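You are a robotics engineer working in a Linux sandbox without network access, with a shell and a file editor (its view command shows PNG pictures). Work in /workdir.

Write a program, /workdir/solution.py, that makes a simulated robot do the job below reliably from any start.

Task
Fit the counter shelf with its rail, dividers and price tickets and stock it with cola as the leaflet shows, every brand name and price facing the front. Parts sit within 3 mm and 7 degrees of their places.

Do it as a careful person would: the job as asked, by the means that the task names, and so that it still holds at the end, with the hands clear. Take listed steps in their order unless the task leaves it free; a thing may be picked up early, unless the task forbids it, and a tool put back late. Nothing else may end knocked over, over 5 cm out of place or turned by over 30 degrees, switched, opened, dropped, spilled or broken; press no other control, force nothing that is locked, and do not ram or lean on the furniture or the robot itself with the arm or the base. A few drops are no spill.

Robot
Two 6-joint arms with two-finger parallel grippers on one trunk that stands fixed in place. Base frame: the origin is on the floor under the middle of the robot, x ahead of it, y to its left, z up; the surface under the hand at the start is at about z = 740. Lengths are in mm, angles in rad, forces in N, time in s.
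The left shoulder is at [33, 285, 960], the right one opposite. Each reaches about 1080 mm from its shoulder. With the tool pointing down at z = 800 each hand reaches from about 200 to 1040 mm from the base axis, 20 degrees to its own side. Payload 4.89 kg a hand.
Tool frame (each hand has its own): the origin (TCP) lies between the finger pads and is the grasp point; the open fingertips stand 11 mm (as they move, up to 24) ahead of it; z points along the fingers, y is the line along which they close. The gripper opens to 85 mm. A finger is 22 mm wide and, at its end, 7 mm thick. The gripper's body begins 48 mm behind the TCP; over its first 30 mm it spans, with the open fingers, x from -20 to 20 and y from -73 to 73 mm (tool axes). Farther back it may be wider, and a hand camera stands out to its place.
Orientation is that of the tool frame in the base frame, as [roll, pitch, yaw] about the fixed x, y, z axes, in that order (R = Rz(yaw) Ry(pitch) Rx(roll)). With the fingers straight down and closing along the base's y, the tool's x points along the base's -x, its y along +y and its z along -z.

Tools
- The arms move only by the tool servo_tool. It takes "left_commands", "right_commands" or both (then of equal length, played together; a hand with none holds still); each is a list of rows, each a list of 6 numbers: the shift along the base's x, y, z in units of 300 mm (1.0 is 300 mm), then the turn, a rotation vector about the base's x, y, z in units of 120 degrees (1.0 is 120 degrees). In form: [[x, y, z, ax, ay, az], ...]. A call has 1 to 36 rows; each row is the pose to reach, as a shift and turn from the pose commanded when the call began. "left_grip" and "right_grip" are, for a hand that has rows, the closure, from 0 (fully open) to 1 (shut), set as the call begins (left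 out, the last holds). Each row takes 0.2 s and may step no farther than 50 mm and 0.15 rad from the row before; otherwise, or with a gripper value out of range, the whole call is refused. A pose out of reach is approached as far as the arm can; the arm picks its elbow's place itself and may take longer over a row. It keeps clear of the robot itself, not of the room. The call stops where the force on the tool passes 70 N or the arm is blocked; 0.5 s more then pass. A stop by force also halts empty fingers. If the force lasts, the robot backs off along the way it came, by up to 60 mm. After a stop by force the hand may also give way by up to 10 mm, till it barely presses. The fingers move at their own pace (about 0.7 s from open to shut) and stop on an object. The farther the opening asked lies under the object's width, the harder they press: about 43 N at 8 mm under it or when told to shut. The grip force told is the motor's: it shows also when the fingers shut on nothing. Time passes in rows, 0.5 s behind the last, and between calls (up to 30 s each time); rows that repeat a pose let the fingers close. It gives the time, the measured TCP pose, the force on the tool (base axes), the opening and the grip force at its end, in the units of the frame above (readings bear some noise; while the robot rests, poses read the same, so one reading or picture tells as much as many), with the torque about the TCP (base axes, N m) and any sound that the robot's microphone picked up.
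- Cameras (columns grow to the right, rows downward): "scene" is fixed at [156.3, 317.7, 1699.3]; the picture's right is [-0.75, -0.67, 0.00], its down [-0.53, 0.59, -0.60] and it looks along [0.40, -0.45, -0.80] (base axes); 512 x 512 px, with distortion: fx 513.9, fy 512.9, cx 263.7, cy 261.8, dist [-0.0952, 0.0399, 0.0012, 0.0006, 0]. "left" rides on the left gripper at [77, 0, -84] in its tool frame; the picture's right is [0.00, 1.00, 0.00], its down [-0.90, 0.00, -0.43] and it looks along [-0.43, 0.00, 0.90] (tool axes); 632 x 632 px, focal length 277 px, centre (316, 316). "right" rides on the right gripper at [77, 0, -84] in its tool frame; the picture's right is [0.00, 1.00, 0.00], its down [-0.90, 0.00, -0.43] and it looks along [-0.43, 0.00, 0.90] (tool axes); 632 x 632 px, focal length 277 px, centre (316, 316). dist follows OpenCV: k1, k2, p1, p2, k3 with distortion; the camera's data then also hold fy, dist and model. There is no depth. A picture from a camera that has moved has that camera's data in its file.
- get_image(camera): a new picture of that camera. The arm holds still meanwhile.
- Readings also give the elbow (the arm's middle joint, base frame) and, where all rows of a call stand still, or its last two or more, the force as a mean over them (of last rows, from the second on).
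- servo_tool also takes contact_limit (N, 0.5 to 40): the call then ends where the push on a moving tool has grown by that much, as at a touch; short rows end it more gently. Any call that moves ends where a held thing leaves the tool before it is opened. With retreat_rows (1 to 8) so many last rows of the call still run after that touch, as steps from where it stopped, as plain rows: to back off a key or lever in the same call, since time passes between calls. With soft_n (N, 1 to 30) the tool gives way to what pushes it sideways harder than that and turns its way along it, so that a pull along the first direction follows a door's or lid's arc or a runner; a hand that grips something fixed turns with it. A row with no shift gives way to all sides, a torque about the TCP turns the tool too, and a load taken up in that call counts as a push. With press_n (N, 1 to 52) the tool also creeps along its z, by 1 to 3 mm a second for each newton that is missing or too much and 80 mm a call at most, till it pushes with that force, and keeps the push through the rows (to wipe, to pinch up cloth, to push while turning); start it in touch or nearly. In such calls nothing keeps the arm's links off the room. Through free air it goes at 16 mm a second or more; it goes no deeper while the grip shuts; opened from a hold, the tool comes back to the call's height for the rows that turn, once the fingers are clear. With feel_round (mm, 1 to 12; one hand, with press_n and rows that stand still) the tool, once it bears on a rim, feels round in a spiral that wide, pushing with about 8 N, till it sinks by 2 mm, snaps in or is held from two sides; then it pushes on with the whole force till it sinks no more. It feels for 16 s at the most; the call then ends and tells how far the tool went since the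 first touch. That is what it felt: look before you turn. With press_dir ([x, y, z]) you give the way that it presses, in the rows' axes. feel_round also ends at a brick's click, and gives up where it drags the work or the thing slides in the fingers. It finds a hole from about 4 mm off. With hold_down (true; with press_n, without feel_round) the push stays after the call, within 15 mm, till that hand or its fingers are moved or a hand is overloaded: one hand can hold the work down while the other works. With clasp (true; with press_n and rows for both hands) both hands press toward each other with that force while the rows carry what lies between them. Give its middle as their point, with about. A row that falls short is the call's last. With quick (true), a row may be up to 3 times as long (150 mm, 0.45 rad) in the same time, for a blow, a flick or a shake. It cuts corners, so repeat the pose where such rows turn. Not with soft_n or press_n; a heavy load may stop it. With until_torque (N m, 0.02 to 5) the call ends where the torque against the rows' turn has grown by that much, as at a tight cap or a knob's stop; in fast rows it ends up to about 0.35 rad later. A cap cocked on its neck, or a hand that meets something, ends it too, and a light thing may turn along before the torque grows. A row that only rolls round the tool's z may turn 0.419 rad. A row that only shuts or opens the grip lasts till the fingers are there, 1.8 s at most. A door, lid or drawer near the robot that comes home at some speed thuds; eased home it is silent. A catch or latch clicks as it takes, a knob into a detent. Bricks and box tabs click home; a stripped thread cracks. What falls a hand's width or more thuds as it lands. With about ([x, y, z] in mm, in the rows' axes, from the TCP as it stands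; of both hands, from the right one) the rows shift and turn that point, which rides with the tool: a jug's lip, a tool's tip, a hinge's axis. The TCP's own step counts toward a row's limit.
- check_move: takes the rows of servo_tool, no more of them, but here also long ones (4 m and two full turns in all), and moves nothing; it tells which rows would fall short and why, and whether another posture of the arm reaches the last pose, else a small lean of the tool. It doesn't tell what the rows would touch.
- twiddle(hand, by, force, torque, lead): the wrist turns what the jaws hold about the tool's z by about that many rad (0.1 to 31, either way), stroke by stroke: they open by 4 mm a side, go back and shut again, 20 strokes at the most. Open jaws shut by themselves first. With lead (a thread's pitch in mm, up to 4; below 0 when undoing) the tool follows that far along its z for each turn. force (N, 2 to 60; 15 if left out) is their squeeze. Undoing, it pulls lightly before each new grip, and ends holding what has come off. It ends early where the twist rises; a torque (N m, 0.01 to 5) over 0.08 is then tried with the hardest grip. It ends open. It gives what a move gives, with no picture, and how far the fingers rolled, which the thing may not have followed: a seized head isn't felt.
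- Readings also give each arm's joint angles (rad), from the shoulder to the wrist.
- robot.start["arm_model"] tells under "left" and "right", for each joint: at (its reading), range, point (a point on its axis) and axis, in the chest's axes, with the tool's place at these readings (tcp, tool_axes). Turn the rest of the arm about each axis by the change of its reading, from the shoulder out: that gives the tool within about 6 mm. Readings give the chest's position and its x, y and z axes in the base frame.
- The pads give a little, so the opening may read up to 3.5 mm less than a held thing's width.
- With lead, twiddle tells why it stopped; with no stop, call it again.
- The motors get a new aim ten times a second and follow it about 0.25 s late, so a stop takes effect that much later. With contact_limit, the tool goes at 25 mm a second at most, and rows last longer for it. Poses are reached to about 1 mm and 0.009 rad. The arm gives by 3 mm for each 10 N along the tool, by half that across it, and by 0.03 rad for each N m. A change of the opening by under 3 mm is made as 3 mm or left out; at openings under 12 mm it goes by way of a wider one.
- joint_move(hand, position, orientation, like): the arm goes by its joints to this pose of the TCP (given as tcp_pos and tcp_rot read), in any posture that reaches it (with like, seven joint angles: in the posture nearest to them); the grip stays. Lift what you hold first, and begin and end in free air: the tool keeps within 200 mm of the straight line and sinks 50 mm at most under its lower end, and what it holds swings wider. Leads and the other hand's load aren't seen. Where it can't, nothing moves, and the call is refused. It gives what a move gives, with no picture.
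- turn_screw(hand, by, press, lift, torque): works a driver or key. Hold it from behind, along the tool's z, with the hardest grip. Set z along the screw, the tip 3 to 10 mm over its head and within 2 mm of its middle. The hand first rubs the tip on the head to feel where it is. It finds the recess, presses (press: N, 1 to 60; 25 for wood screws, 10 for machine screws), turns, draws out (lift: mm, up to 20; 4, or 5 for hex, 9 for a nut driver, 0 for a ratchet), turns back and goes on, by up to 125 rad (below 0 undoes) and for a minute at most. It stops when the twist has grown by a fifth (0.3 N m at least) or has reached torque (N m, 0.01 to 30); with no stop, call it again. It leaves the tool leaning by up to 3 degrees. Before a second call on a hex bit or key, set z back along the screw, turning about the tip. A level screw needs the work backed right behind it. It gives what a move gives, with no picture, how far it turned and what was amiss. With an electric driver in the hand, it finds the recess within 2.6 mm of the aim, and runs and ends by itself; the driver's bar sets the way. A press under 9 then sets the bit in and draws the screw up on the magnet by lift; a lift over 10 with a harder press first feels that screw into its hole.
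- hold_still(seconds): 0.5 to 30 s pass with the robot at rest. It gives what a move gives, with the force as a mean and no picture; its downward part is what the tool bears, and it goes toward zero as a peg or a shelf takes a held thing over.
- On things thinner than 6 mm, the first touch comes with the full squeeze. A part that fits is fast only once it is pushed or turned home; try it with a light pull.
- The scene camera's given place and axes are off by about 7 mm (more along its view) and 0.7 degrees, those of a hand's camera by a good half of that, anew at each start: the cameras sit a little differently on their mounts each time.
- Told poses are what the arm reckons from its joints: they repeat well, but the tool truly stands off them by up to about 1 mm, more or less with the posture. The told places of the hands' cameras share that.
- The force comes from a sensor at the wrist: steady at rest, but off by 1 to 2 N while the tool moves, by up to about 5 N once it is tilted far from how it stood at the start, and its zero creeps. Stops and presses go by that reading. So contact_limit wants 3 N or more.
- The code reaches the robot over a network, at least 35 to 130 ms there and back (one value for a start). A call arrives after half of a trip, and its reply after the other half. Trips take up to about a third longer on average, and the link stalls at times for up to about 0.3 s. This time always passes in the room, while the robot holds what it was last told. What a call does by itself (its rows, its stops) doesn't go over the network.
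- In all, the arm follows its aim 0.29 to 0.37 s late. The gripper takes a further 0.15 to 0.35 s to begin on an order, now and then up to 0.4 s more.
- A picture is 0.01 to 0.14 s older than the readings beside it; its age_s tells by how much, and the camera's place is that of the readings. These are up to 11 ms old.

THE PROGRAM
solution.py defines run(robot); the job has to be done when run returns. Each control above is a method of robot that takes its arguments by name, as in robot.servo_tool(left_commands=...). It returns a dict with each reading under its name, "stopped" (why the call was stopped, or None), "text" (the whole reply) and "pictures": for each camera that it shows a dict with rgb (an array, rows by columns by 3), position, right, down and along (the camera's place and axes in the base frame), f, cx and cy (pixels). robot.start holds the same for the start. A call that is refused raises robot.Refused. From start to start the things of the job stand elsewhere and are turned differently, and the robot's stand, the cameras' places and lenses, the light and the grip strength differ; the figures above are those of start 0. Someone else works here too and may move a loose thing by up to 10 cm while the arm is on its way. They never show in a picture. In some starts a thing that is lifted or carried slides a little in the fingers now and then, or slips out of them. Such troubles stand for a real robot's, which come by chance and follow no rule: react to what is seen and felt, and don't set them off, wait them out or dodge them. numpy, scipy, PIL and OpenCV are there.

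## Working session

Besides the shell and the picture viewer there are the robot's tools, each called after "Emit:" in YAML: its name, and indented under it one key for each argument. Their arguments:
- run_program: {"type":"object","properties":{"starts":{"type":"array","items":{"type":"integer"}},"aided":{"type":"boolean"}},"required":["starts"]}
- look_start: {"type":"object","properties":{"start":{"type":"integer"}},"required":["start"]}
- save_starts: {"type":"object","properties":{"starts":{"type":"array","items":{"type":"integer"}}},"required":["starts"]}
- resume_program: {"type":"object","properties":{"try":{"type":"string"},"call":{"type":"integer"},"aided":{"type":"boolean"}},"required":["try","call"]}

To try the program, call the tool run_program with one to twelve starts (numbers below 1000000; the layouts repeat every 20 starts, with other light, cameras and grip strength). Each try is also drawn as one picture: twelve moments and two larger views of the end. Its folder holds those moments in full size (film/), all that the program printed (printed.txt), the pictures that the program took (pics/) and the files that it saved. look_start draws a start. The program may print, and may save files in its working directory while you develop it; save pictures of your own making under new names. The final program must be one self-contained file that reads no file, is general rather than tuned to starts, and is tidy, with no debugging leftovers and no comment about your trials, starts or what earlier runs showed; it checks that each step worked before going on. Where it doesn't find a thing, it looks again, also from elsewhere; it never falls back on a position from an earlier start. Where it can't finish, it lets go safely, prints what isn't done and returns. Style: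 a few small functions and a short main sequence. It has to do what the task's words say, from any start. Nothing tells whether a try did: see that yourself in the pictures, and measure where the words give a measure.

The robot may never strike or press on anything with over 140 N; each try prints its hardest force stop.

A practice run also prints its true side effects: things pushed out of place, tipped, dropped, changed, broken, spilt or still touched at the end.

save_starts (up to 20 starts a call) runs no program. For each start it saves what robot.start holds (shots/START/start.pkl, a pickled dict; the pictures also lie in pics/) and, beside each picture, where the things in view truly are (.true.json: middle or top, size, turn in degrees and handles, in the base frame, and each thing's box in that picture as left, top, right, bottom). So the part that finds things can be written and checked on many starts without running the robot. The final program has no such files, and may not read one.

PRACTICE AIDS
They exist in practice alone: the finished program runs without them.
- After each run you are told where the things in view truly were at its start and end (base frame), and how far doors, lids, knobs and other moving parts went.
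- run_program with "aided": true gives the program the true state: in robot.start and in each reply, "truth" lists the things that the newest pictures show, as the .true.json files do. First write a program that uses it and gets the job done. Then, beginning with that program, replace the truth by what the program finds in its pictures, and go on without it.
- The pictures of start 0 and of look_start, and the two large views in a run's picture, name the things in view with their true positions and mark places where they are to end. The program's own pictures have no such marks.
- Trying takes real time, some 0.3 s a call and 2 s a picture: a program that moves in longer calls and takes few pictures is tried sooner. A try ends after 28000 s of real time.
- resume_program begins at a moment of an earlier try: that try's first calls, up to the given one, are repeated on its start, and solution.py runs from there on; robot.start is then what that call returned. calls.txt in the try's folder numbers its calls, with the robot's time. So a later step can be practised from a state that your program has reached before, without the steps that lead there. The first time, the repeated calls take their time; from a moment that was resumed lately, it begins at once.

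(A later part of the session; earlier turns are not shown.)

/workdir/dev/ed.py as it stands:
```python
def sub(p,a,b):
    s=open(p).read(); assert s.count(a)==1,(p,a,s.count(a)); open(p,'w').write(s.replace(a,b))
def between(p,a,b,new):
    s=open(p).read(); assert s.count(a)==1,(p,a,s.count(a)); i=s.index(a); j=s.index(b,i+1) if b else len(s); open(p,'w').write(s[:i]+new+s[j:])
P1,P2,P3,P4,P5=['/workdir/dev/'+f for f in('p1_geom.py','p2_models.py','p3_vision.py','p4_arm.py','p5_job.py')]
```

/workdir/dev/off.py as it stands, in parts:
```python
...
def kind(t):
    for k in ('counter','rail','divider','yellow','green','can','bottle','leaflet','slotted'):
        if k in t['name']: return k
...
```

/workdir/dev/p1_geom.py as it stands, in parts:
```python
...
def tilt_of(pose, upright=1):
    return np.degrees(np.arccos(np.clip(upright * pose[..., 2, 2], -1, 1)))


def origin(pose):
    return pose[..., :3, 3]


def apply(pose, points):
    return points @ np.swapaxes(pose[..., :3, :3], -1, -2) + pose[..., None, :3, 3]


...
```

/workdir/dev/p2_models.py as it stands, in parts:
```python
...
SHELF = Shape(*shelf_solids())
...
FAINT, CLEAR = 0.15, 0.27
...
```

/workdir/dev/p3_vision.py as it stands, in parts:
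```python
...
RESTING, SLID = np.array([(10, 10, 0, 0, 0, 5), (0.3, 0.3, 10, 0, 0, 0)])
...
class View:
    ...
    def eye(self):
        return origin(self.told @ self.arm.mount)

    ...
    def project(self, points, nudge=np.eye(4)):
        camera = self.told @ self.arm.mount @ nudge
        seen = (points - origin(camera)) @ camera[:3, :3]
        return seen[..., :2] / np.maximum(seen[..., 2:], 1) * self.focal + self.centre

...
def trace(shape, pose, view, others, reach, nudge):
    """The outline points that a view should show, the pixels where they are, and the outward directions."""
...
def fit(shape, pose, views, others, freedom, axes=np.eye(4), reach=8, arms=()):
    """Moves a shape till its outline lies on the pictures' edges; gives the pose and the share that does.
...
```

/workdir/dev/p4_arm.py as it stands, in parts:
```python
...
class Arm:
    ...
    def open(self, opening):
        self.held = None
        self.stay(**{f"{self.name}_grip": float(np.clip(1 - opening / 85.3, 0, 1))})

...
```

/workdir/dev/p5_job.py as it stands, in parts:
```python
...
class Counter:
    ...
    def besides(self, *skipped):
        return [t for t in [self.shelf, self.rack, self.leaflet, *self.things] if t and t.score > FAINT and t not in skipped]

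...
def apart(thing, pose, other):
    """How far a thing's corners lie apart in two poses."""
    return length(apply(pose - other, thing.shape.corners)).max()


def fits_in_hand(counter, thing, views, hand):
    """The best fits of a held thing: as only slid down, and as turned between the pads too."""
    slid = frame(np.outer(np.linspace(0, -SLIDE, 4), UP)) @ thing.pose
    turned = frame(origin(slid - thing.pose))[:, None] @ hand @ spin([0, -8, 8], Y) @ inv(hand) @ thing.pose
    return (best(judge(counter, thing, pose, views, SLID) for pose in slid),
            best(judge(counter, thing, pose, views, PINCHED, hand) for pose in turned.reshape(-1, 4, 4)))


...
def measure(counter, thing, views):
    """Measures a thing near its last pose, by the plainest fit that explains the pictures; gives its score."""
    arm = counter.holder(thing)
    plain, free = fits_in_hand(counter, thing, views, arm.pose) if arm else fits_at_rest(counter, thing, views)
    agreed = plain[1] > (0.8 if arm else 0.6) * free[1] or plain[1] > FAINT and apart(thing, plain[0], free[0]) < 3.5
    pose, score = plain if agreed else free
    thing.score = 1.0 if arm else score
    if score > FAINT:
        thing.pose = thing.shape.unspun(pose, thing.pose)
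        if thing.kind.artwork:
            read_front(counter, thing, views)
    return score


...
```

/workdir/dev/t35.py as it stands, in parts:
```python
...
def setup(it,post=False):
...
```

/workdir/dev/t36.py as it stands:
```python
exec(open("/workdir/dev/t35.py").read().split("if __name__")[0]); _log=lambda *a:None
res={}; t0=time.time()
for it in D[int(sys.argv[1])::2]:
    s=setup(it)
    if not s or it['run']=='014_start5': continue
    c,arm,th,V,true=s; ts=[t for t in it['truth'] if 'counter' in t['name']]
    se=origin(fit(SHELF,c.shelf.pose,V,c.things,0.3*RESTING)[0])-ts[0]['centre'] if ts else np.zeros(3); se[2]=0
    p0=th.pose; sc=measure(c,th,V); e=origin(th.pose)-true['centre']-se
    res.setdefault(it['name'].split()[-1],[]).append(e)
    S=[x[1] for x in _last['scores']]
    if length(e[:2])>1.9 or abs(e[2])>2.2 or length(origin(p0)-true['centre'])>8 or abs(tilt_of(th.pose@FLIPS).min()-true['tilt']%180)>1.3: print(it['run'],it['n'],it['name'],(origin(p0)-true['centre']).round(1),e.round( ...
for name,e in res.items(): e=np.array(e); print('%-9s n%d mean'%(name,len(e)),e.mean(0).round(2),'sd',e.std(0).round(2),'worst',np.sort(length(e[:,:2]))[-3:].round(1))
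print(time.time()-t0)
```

```bash
cd /workdir/dev; cat replay.py | head -60; cat > t41.py <<'E'
exec(open("/workdir/dev/t35.py").read().split("if __name__")[0]); _log=lambda *a:None
tiles=[]
for it in D:
    if 'ticket' not in it['name']: continue
    s=setup(it)
    if not s: continue
    c,arm,th,V,true=s; ts=[t for t in it['truth'] if 'counter' in t['name']]
    se=origin(fit(SHELF,c.shelf.pose,V,c.things,0.3*RESTING)[0])-ts[0]['centre'] if ts else np.zeros(3); se[2]=0
    plain,free=fits_in_hand(c,th,V,arm.pose)
    print(it['run'],it['n'],'prior',(origin(th.pose)-true['centre']-se).round(1),'plain',(origin(plain[0])-true['centre']-se).round(1),'%.2f'%plain[1],'free',(origin(free[0])-true['centre']-se).round(1),'%.2f'%free[1],'%.1f'%tilt_of(free[0]),se.round(1))
    if (it['run'],it['n']) in [('018_start31',492),('018_start23',1015),('018_start24',528)]:
        for v in V:
            ctr=v.project(origin(th.pose)[None])[0].astype(int); r=60; Z=4
            im=cv2.resize(np.pad(v.raw,((100,100),(100,100),(0,0)))[ctr[1]-r+100:ctr[1]+r+100,ctr[0]-r+100:ctr[0]+r+100],None,fx=Z,fy=Z,interpolation=cv2.INTER_CUBIC)
            pts,pix,_=trace(th.shape,plain[0],v,c.besides(th),2,np.eye(4))
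            for p in v.project(apply(plain[0],pts)): cv2.circle(im,tuple(((p-ctr+r+0.5)*Z).astype(int).tolist()),1,(255,0,0),-1)
            for p in pix:
                if not np.isnan(p[0]): cv2.circle(im,tuple(((p-ctr+r+0.5)*Z).astype(int).tolist()),1,(0,0,255),-1)
            tiles.append(im)
from PIL import Image
Image.fromarray(np.vstack([np.hstack(tiles[0::2]),np.hstack(tiles[1::2])])).save('/workdir/pics/a.png')
E
python t41.py
```

```text
exec(open("/workdir/dev/off.py").read())
exec(open('/workdir/dev/tail.py').read()); _LOGFILE='/dev/stdout'
def _log(*a): print('[%d %.0fs]'%(_P.n if _P else 0,time.time()-_T0),*a,flush=True)
class Refused(Exception): pass
def state(run,ns):
    """A counter with the views of the given calls."""
    global _P
    C=calls(run); r=type('R',(),dict(start=C[0][2],Refused=Refused))(); _P=_Proxy(r,False); c=Counter(_P); return C,c
def views_of(C,c,ns):
    out=[]
    for i,(name,kw,rep) in enumerate(C[:max(ns)+1]):
        if name=='get_image':
            if i in ns:
                a=c.arms[kw['camera']=='right']; _P.n=i; out.append(View(rep['pictures'][a.name],a,a.parts()[:1]+c.other(a).parts()))
                for t in rep.get('truth',[]):
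                    _P.truth=[u for u in _P.truth if not(u['name']==t['name'] and length(np.subtract(u['centre'],t['centre']))<10)]+[t]
        else:
            for a in c.arms: a.note(rep); a.aim=a.pose
    return out
def offline_survey(run,n=None):
    global tour
    C,c=state(run,None); ns=[i for i,x in enumerate(C) if x[0]=='get_image']
    if n is None:
        hs=[C[i][1]['camera'] for i in ns]; ch=[k for k in range(1,len(hs)) if hs[k]!=hs[k-1]]+[len(hs)]*4; n=(ch[1],min(ch[3],ch[2]+4))
    V=views_of(C,c,ns[:n[1]]); parts=[V[:n[0]],V[n[0]:]]
    tour=lambda *a: parts.pop(0)
    survey(c); return C,c,V
if __name__=='__main__':
    for r in sys.argv[1:]: offline_survey(r)
014_start5 621 prior [-0.8  0.   0. ] plain [-0.6  0.  -0.5] 0.59 free [ 0.4 -0.1 -1.6] 0.71 0.2 [ 0.9 -0.   0. ]
014_start5 647 prior [-0.7 -0.4 -0.4] plain [-0.5 -0.4 -1. ] 0.56 free [ 0.4 -0.3 -2. ] 0.66 0.3 [0.6 0.3 0. ]
018_start20 443 prior [ 0.2 -0.5 -2. ] plain [ 0.3 -0.4 -0.5] 0.62 free [-4.4  0.7  1.5] 0.66 8.2 [1.  1.1 0. ]
018_start20 470 prior [-0.7 -1.4  0.3] plain [-0.6 -1.2 -0.1] 0.54 free [-0.8 -0.3  0.2] 0.65 0.5 [1.2 0.8 0. ]
018_start22 398 prior [-0.3  0.4  0.5] plain [-0.1  0.4  0.3] 0.70 free [ 0.6  0.3 -0.4] 0.73 0.3 [0.5 0.3 0. ]
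018_start22 423 prior [-1.4 -0.4  0.3] plain [-1.2 -0.4  0.4] 0.53 free [-0.3 -0.5 -0.6] 0.63 0.4 [1.2 0.3 0. ]
018_start23 991 prior [ 0.1 -0.4 -0.2] plain [ 0.2 -0.3 -0.5] 0.51 free [ 1.3  0.3 -1.6] 0.64 0.1 [ 0.3 -0.1  0. ]
018_start23 1015 prior [-1.3  0.   0.4] plain [-1.1  0.1  0.1] 0.47 free [-3.7  0.3 -2.7] 0.62 10.7 [ 1.3 -0.3  0. ]
018_start24 501 prior [-0.6 -0.  -0.2] plain [-0.4  0.1 -0.1] 0.55 free [ 1.1  0.9 -1.8] 0.71 0.5 [0.7 0.2 0. ]
018_start24 528 prior [-0.7 -0.7  4.5] plain [-0.7 -0.5  0.2] 0.50 free [-1.8  0.1 -1. ] 0.69 5.1 [1.4 0.4 0. ]
018_start26 392 prior [-1.2  0.6  0.5] plain [-1.   0.6  0.6] 0.51 free [ 0.3  0.4 -0.6] 0.62 0.2 [1.2 0.2 0. ]
018_start27 397 prior [-0.5 -0.4 -0.4] plain [-0.4 -0.3 -0.6] 0.72 free [-0.8  0.1 -0.3] 0.75 0.9 [0.1 0.  0. ]
018_start27 420 prior [-1.3 -0.2 -0.3] plain [-1.1 -0.1 -0.2] 0.63 free [-0.4 -0.2 -0.9] 0.66 0.4 [0.4 0.1 0. ]
018_start28 532 prior [-0.5 -1.  -0.8] plain [-0.4 -0.8 -0.8] 0.63 free [ 0.6 -0.  -1.8] 0.74 0.7 [1.8 0.2 0. ]
018_start28 561 prior [0.2 0.6 0. ] plain [ 0.3  0.4 -0.2] 0.56 free [-2.7  0.5 -2.6] 0.66 10.7 [0.8 0.4 0. ]
018_start29 482 prior [-0.6  0.5  0.6] plain [-0.6  0.4  0.7] 0.64 free [-0.5 -0.3  0.8] 0.69 0.9 [ 1.  -0.2  0. ]
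018_start29 507 prior [-0.7 -0.2  0.4] plain [-0.5 -0.1  0.7] 0.60 free [-5.6  1.1  1.8] 0.59 11.0 [ 0.8 -0.3  0. ]
018_start30 402 prior [-0.6 -0.7 -0.4] plain [-0.5 -0.7 -0.4] 0.48 free [ 0.4 -0.5 -1.4] 0.58 0.5 [0.5 0.9 0. ]
018_start30 427 prior [-1.3 -0.2 -0.3] plain [-1.1 -0.1  0.7] 0.52 free [-1.2  0.5  0.6] 0.62 0.6 [0.7 1.2 0. ]
018_start31 467 prior [-1.7  1.   0. ] plain [-1.6  0.9  0.2] 0.62 free [-1.6  0.6  0.3] 0.64 0.9 [ 1.4 -0.3  0. ]
018_start31 492 prior [-1.6  0.4 -0.3] plain [-1.5  0.6  0.4] 0.45 free [-7.6  0.2  0.3] 0.67 14.6 [ 1.3 -0.5  0. ]
```

View /workdir/pics/a.png

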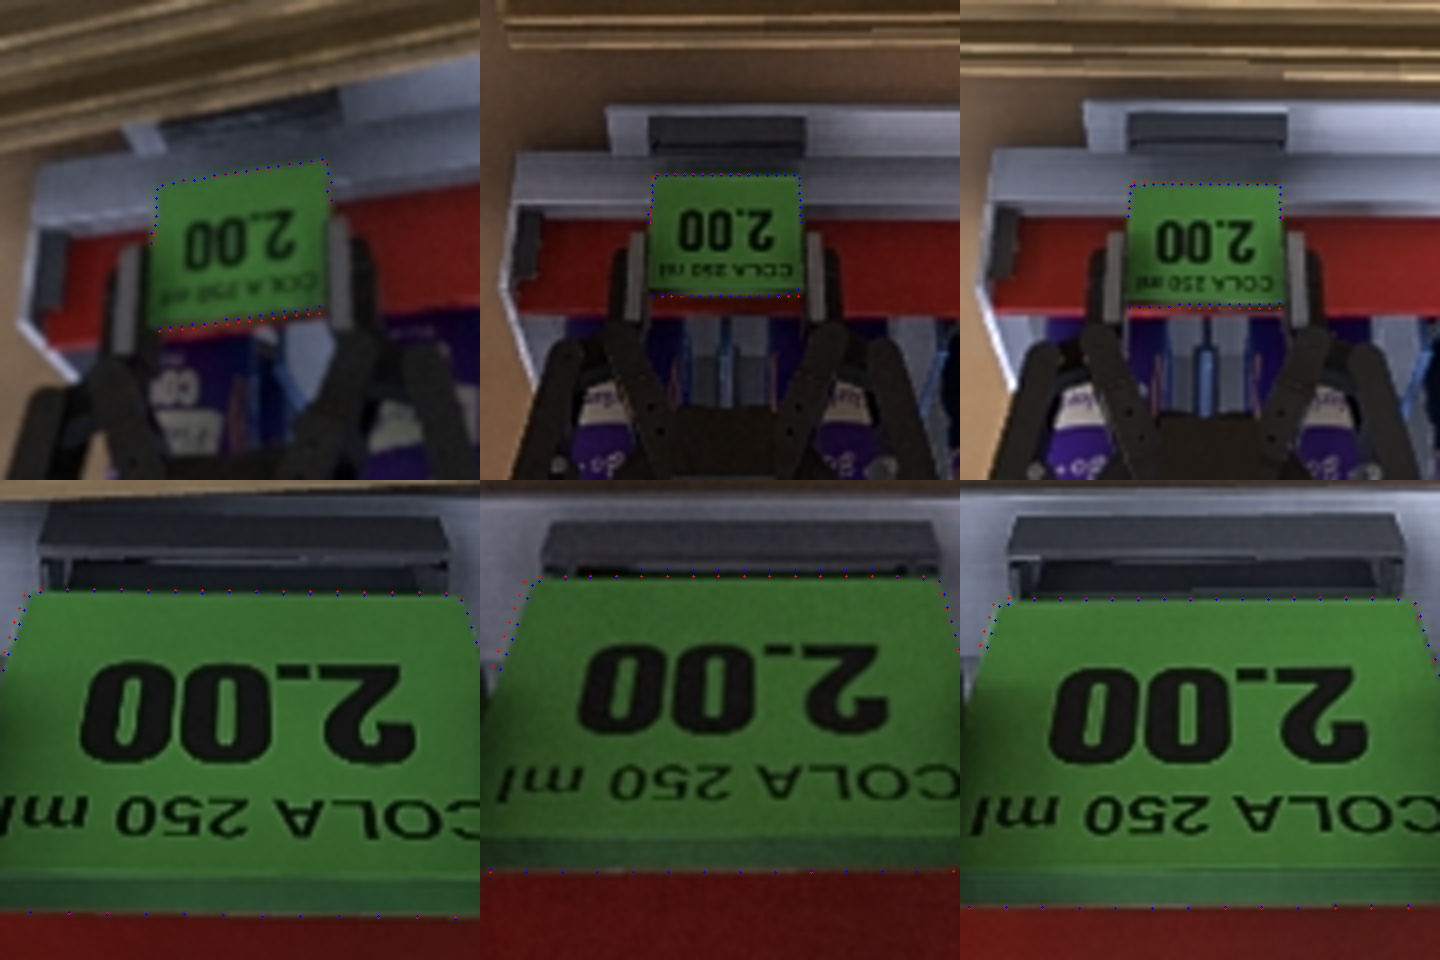

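```bash
cd /workdir/dev; python - <<'E'
from ed import *
sub(P5,"""    agreed = plain[1] > (0.8 if arm else 0.6) * free[1] or plain[1] > FAINT and apart(thing, plain[0], free[0]) < 3.5
""","""    enough = 0.8 if arm and not thing.kind.artwork else 0.55
    agreed = plain[1] > enough * free[1] or plain[1] > FAINT and apart(thing, plain[0], free[0]) < 3.5
""")
E
./mk.sh; cat t8.py; cat off.py; cat lg.sh lg2.sh; (python t36.py 0 > /tmp/a0.txt 2>&1 &  python t36.py 1 > /tmp/a1.txt 2>&1; wait); cat /tmp/a0.txt /tmp/a1.txt
```

```text
1509 solution.py
import time; t0=time.time()
from off import *
print('import',time.time()-t0,{k:len(v.grasps.pose) for k,v in KD.items()})
for n in map(int,sys.argv[1:]):
    c=world(n); out=[]
    for place in PLACES:
        goal=c.goal(place); t0=time.time()
        things=sorted((t for t in c.things if t.kind is place.kind and not any(length(origin(c.goal(p)-t.pose))<10 for p in PLACES)),key=lambda t:length(origin(t.pose-goal)))
        m=None
        for t in things:
            m=plan(c,t,goal@t.kind.symmetries,t.kind.lift,c.arms)
            if m: break
        if not m: out.append(f'{place.kind.name}:NONE{[origin(t.pose).round() for t in things]}'); continue
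        tool=m.thing.pose@m.grasp.pose
        w=c.room(m.arm).way(m.arm.rest,backed(tool),m.grasp.width+m.grasp.spare)
        out.append('%s:%s t%d/%d c%d%s %.1fs'%(place.kind.name[:3],m.arm.name[0],tilt_of(tool,-1),tilt_of(m.goal@m.grasp.pose,-1),m.grasp.cost,'' if w else ' NOWAY',time.time()-t0))
        m.thing.pose=m.goal
    print(n,' | '.join(out),flush=True)
import sys,glob,pickle,time,os,re
sys.path.insert(0,'/workdir/dev')
for _f in sorted(glob.glob('/workdir/dev/p[1-5]_*.py')): exec(compile(open(_f).read(),_f,'exec'))
KD=dict(rail=RAIL,divider=DIVIDER,yellow=YELLOW_TICKET,green=GREEN_TICKET,can=COLA_CAN,bottle=COLA_BOTTLE)
def kind(t):
    for k in ('counter','rail','divider','yellow','green','can','bottle','leaflet','slotted'):
        if k in t['name']: return k
def tpose(t):
    k=kind(t); return frame(np.array(t['centre'])-(50*UP if k=='counter' else 0),UP*(t['yaw']+(0 if k=='divider' else 90)))
def layouts():
    out={}
    for l in open('/workdir/all.txt'):
        if l.startswith('---'): cur=out.setdefault(int(l.split()[1]),[]); continue
        m=re.match(r'\s+(.*?) (\[.*?\]) (\[.*?\]) (\S+)',l); cur.append(dict(name=m[1],centre=eval(m[2]),yaw=float(m[4])))
    return out
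def show(p): return '%s r%s'%(origin(p).round(1),turn_of(p).round(1))
def draw(v,items,others=(),z=1.):
    im=cv2.resize(v.raw,None,fx=z,fy=z,interpolation=cv2.INTER_CUBIC)
    for shape,pose in items:
        pts,px,out=trace(shape,pose,v,[o for o in others if o.pose is not pose],2,np.eye(4)); p0=v.project(apply(pose,pts))
        for p,q in zip(p0,px): cv2.circle(im,tuple(((p+.5)*z*8-4).astype(int)),int(5*min(z,2)),(0,255,0) if length(p-q)<1 else (255,0,0),-1,cv2.LINE_AA,3)
    return im
def crop(v,th,W,size=380):
    px=v.project(apply(th.pose,th.shape.skin)); lo,hi=px.min(0),px.max(0); r=(hi-lo).max()/2+8; c=(lo+hi)/2; z=min(8,size/2/r)
    im=draw(v,[(th.shape,th.pose)],W,z); return cv2.getRectSubPix(im,(size,size),tuple(map(float,c*z)))[::-1,::-1,::-1]
def mont(ims,n,f='/workdir/pics/a.png'):
    ims=list(ims)
    while len(ims)%n: ims.append(ims[0]*0)
    cv2.imwrite(f,np.vstack([np.hstack(ims[i:i+n]) for i in range(0,len(ims),n)]))
class Dummy:
    def __init__(s,n): s.start=pickle.load(open(f'/workdir/shots/{n}/start.pkl','rb'))
def world(n):
    c=Counter(Dummy(n))
    for a in c.arms: a.pose=a.aim=a.rest
    for t in layouts()[n]:
        k=kind(t)
        if k=='counter': c.shelf=Thing(SHELF,tpose(t))
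        elif k in KD: c.things.append(Thing(KD[k].shape,tpose(t),KD[k])); c.things[-1].front_known=True
        elif k=='leaflet': c.leaflet=Thing(LEAFLET,tpose(t)@frame((-97,0,-133)))
    rail=[t.pose for t in c.things if t.kind is RAIL][0]
    c.rack=Thing(RACK,rail@frame((-36,0,-30))); c.field=np.percentile([origin(t.pose)[:2] for t in c.things],[0,100],axis=0)
    c.area=origin(c.shelf.pose)[:2]+[[-267,-700],[490,700]]
    return c
np.set_printoptions(suppress=True,linewidth=200)
def calls(run):
    f=open(f'/workdir/runs/{run}/calls.pkl','rb'); out=[]
    try:
        while True: out.append(pickle.load(f))
    except EOFError: return out
def pics(run,ns,ncol,sc=.6,f='/workdir/pics/a.png'):
    C=calls(run); ims=[]
    for n in ns:
        im=list(C[n][2]['pictures'].values())[0]['rgb'][::-1,::-1,::-1]
        im=cv2.resize(im,None,fx=sc,fy=sc,interpolation=cv2.INTER_AREA if sc<1 else cv2.INTER_CUBIC); cv2.putText(im,'%d %s'%(n,C[n][1].get('camera','')),(5,15),0,.5,(0,0,255),2); ims.append(im)
    mont(ims,ncol,f)
#!/bin/bash
# brief view of the logs of a run number
for r in /workdir/runs/$1_start*; do echo "== $(basename $r): $(grep '^\[.*\] PUT' $r/log.txt | sed 's/.*PUT \(...\).*\[\(.*\)\]/\1\2/' | tr '\n' ' ')"; grep -E 'TROUBLE|stopped|ASIDE|EXAMINE|False|None|Error|END|STILL|SURVEYED' $r/log.txt | sed -E 's/SURVEYED.*\] ([0-9]+ things)/SURVEYED \1/; s/(9\.0, )+9\.0/9../' | cut -c1-170; done
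#!/bin/bash
# digest of one run: events, and the measures of things that are tilted or faint
awk '/DROP|TROUBLE|stopped|ASIDE|EXAMINE|PLAN|PUT|taken|Error|END/ {print; next} /measure/ { if ($0 !~ /tilt 0\.[0-9]\/0$/ || /False/) print }' /workdir/runs/$1/log.txt | sed -E 's/^\[([0-9]+) [0-9]+s ([0-9]+)s\]/\1 \2s/; s/\[ +/[/g; s/ +/ /g; s/\. / /g; s/\.\]/]/g' | cut -c1-${2:-170}
014_start0 115 divider [-0.1  0.4  0.6] [0.  0.4 2.3] 0.32 [0.31, 0.32, 0.15, 0.13] 0.34 0.3 0
018_start20 133 divider [-0.8  1.8  0.4] [-0.8  1.7 -0.2] 0.55 [0.54, 0.55, 0.55, 0.21] 0.65 0.3 0
018_start23 142 divider [ 4.2 -0.8 22.6] [-1.7  0.4  1.9] 0.35 [0.11, 0.1, 0.1, 0.1] 0.35 7.4 7
018_start26 124 divider [-0.1 -0.8  0.3] [-0.3 -0.   2.5] 0.29 [0.29, 0.29, 0.22, 0.14] 0.32 0.1 0
rail      n9 mean [-0.2   0.05  0.56] sd [0.56 0.55 0.75] worst [0.9 1.  1.5]
divider   n20 mean [0.03 0.09 0.87] sd [0.62 0.57 0.91] worst [1.1 1.7 1.9]
can       n32 mean [0.38 0.11 0.03] sd [0.59 0.48 0.55] worst [1.4 1.4 1.5]
bottle    n24 mean [ 0.07 -0.18 -0.41] sd [0.47 0.66 0.33] worst [1.2 1.3 1.3]
ticket    n10 mean [-0.66  0.05  0.11] sd [0.51 0.56 0.36] worst [1.1 1.3 1.6]
74.59952092170715
014_start0 84 divider [-0.3  1.2  0.7] [-0.   0.9  2.5] 0.26 [0.26, 0.26, 0.22, 0.14] 0.33 0.2 0
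014_start0 147 divider [ 0.5  0.4 -0.2] [0.5 0.5 2.3] 0.20 [0.2, 0.2, 0.11, 0.16] 0.31 0.4 1
018_start23 87 divider [ 3.5  0.1 24. ] [-0.8  0.8  1.3] 0.32 [0.16, 0.17, 0.18, 0.18] 0.32 8.1 8
018_start24 472 bottle [ 0.8 -1.1  0.2] [ 0.9 -1.9 -0.3] 0.26 [0.26, 0.26, 0.26, 0.04] 0.28 0.3 0
018_start25 250 can [ 0.4 -0.6 25.8] [-0.4 -0.3  1. ] 0.59 [0.11, 0.19, 0.58, 0.59] 0.66 0.3 1
divider   n24 mean [0.01 0.11 0.99] sd [0.43 0.56 0.8 ] worst [1.  1.1 1.1]
can       n31 mean [0.42 0.29 0.14] sd [0.51 0.54 0.42] worst [1.6 1.6 1.6]
bottle    n23 mean [ 0.23 -0.3  -0.41] sd [0.64 0.56 0.4 ] worst [1.4 1.5 2.1]
rail      n6 mean [-0.16 -0.26  0.75] sd [0.32 0.75 0.72] worst [1.  1.1 1.3]
ticket    n9 mean [-0.62 -0.22 -0.02] sd [0.59 0.45 0.54] worst [1.1 1.3 1.8]
74.4769697189331
```

```bash
cd /workdir/dev; (python t8.py 0 2 4 6 8 10 12 14 16 18 > /tmp/a0.txt 2>&1 &  python t8.py 1 3 5 7 9 11 13 15 17 19 > /tmp/a1.txt 2>&1; wait); cat /tmp/a0.txt /tmp/a1.txt | sed -E 's/ c0//g; s/ [0-2]\.[0-9]s//g' | cut -c1-330
```

```text
import 1.057422399520874 {'rail': 156, 'divider': 192, 'yellow': 176, 'green': 176, 'can': 1296, 'bottle': 960}
0 rai:r t0/0 | div:r t0/0 | div:r t0/0 | div:r t0/0 3.0s | can:r t0/0 9.0s | can:r t0/0 | bot:r t0/0 4.0s | bot:r t0/0 | can:r t0/0 5.2s | can:r t0/0 | bot:l t0/0 4.6s | bot:l t0/0 | yel:r t0/0 | gre:r t0/0
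2 rai:r t0/0 | div:l t0/0 | div:r t0/0 | div:r t0/0 | can:r t0/0 3.7s | can:r t0/0 | bot:l t15/15 7.1s | bot:l t0/0 | can:r t0/0 3.0s | can:r t0/0 | bot:l t0/0 6.4s | bot:l t0/0 | yel:r t0/0 | gre:r t0/0
4 rai:l t0/0 | div:l t0/0 | div:l t0/0 | div:l t0/0 | can:l t15/15 | can:r t0/0 | bot:l t0/0 3.1s | bot:l t0/0 | can:r t0/0 | can:r t0/0 | bot:l t0/0 5.3s | bot:l t0/0 | yel:r t0/0 | gre:r t0/0
6 rai:r t0/0 | div:l t0/0 | div:r t0/0 | div:l t0/0 | can:r t0/0 3.3s | can:r t0/0 3.0s | bot:l t0/0 3.1s | bot:l t0/0 | can:r t0/0 | can:r t0/0 | bot:l t0/0 4.6s | bot:l t0/0 | yel:r t0/0 | gre:r t0/0
8 rai:l t0/0 3.6s | div:l t0/0 | div:l t0/0 | div:r t0/0 | can:r t0/0 | can:r t0/0 | bot:l t0/0 44.2s | bot:l t15/15 | can:r t0/0 6.6s | can:r t0/0 c8 | bot:l t0/0 4.6s | bot:l t0/0 | yel:r t0/0 | gre:r t0/0
10 rai:l t0/0 | div:r t0/0 | div:r t0/0 | div:r t0/0 3.8s | can:r t0/0 3.1s | can:r t0/0 | bot:l t0/0 | bot:l t0/0 | can:r t0/0 | can:r t0/0 | bot:l t0/0 4.3s | bot:l t0/0 | yel:r t0/0 | gre:r t0/0
12 rai:r t0/0 | div:l t0/0 | div:r t0/0 3.1s | div:l t0/0 | can:r t0/0 11.6s | can:r t0/0 7.1s | bot:l t0/0 4.0s | bot:l t0/0 3.2s | can:r t0/0 6.7s | can:r t0/0 | bot:l t0/0 6.1s | bot:l t0/0 | yel:r t0/0 | gre:r t0/0
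14 rai:r t0/0 | div:l t0/0 | div:r t0/0 | div:r t0/0 | can:r t0/0 | can:r t0/0 | bot:r t0/0 | bot:l t0/0 | can:r t0/0 4.4s | can:r t0/0 | bot:l t0/0 4.4s | bot:l t0/0 | yel:r t0/0 | gre:r t0/0
16 rai:r t0/0 | div:l t0/0 | div:r t0/0 | div:l t0/0 | can:r t0/0 | can:r t0/0 | bot:l t0/0 3.1s | bot:l t15/15 | can:r t0/0 4.7s | can:r t0/0 | bot:l t0/0 3.7s | bot:l t0/0 | yel:r t0/0 | gre:l t0/0
18 rai:r t0/0 | div:l t0/0 | div:r t0/0 | div:l t0/0 | can:r t0/0 3.8s | can:r t0/0 | bot:l t0/0 | bot:l t0/0 | can:r t0/0 3.1s | can:r t0/0 | bot:l t0/0 6.4s | bot:l t0/0 | yel:l t0/0 | gre:l t0/0
import 1.0565969944000244 {'rail': 156, 'divider': 192, 'yellow': 176, 'green': 176, 'can': 1296, 'bottle': 960}
1 rai:l t0/0 | div:l t0/0 | div:r t0/0 | div:r t0/0 | can:r t0/0 3.6s | can:r t0/0 | bot:l t0/0 3.3s | bot:l t0/0 | can:r t0/0 3.3s | can:r t0/0 | bot:l t0/0 6.2s | bot:l t0/0 | yel:r t0/0 | gre:r t0/0
3 rai:r t0/0 | div:r t0/0 | div:r t0/0 | div:r t0/0 | can:r t0/0 | can:r t0/0 | bot:l t0/0 | bot:l t0/0 | can:r t0/0 3.6s | can:r t0/0 | bot:l t0/0 3.4s | bot:l t0/0 | yel:r t0/0 | gre:r t0/0
5 rai:r t0/0 | div:l t0/0 | div:r t0/0 | div:l t0/0 | can:r t0/0 4.5s | can:r t0/0 | bot:l t0/0 3.1s | bot:l t0/0 10.7s | can:r t0/0 5.5s | can:r t0/0 3.5s | bot:l t0/0 11.4s | bot:l t0/0 | yel:r t0/0 | gre:r t0/0
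7 rai:r t0/0 | div:l t0/0 | div:r t0/0 3.1s | div:l t0/0 | can:r t0/0 6.6s | can:r t0/0 | bot:l t0/0 4.2s | bot:l t0/0 | can:r t0/0 4.8s | can:r t0/0 | bot:l t0/0 5.2s | bot:l t0/0 | yel:r t0/0 | gre:r t0/0
9 rai:r t0/0 6.7s | div:r t0/0 | div:r t0/0 | div:l t0/0 | can:r t0/0 | can:r t0/0 | bot:r t0/0 5.0s | bot:l t0/0 | can:r t0/0 4.9s | can:r t0/0 | bot:l t0/0 4.4s | bot:l t0/0 | yel:r t0/0 | gre:r t0/0
11 rai:r t0/0 | div:l t0/0 | div:l t0/0 | div:r t0/0 | can:r t0/0 3.2s | can:r t0/0 | bot:l t0/0 4.8s | bot:l t0/0 | can:r t0/0 5.2s | can:r t0/0 | bot:l t0/0 4.3s | bot:l t0/0 | yel:r t0/0 | gre:r t0/0
13 rai:r t0/0 | div:l t0/0 | div:r t0/0 | div:l t0/0 | can:r t0/0 3.5s | can:r t0/0 3.8s | bot:l t0/0 10.0s | bot:l t0/0 | can:r t0/0 3.1s | can:r t0/0 | bot:l t0/0 8.0s | bot:l t0/0 | yel:r t0/0 | gre:r t0/0
15 rai:l t0/0 | div:l t0/0 | div:l t0/0 | div:l t0/0 | can:r t0/0 3.8s | can:r t0/0 | bot:l t0/0 | bot:l t0/0 | can:r t0/0 4.6s | can:r t0/0 | bot:l t0/0 6.5s | bot:l t0/0 | yel:r t0/0 | gre:r t0/0
17 rai:r t0/0 3.3s | div:r t0/0 | div:r t0/0 | div:r t0/0 c8 | can:r t0/0 | can:r t0/0 | bot:l t15/15 6.5s | bot:l t0/0 | can:r t0/0 5.4s | can:r t0/0 | bot:l t0/0 3.6s | bot:l t0/0 | yel:r t0/0 | gre:r t0/0
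19 rai:l t0/0 | div:l t0/0 | div:l t0/0 | div:l t0/0 | can:r t0/0 3.4s | can:r t0/0 | bot:l t0/0 | bot:l t0/0 | can:r t0/0 | can:r t0/0 | bot:l t0/0 3.7s | bot:l t0/0 | yel:r t0/0 | gre:r t0/0
```

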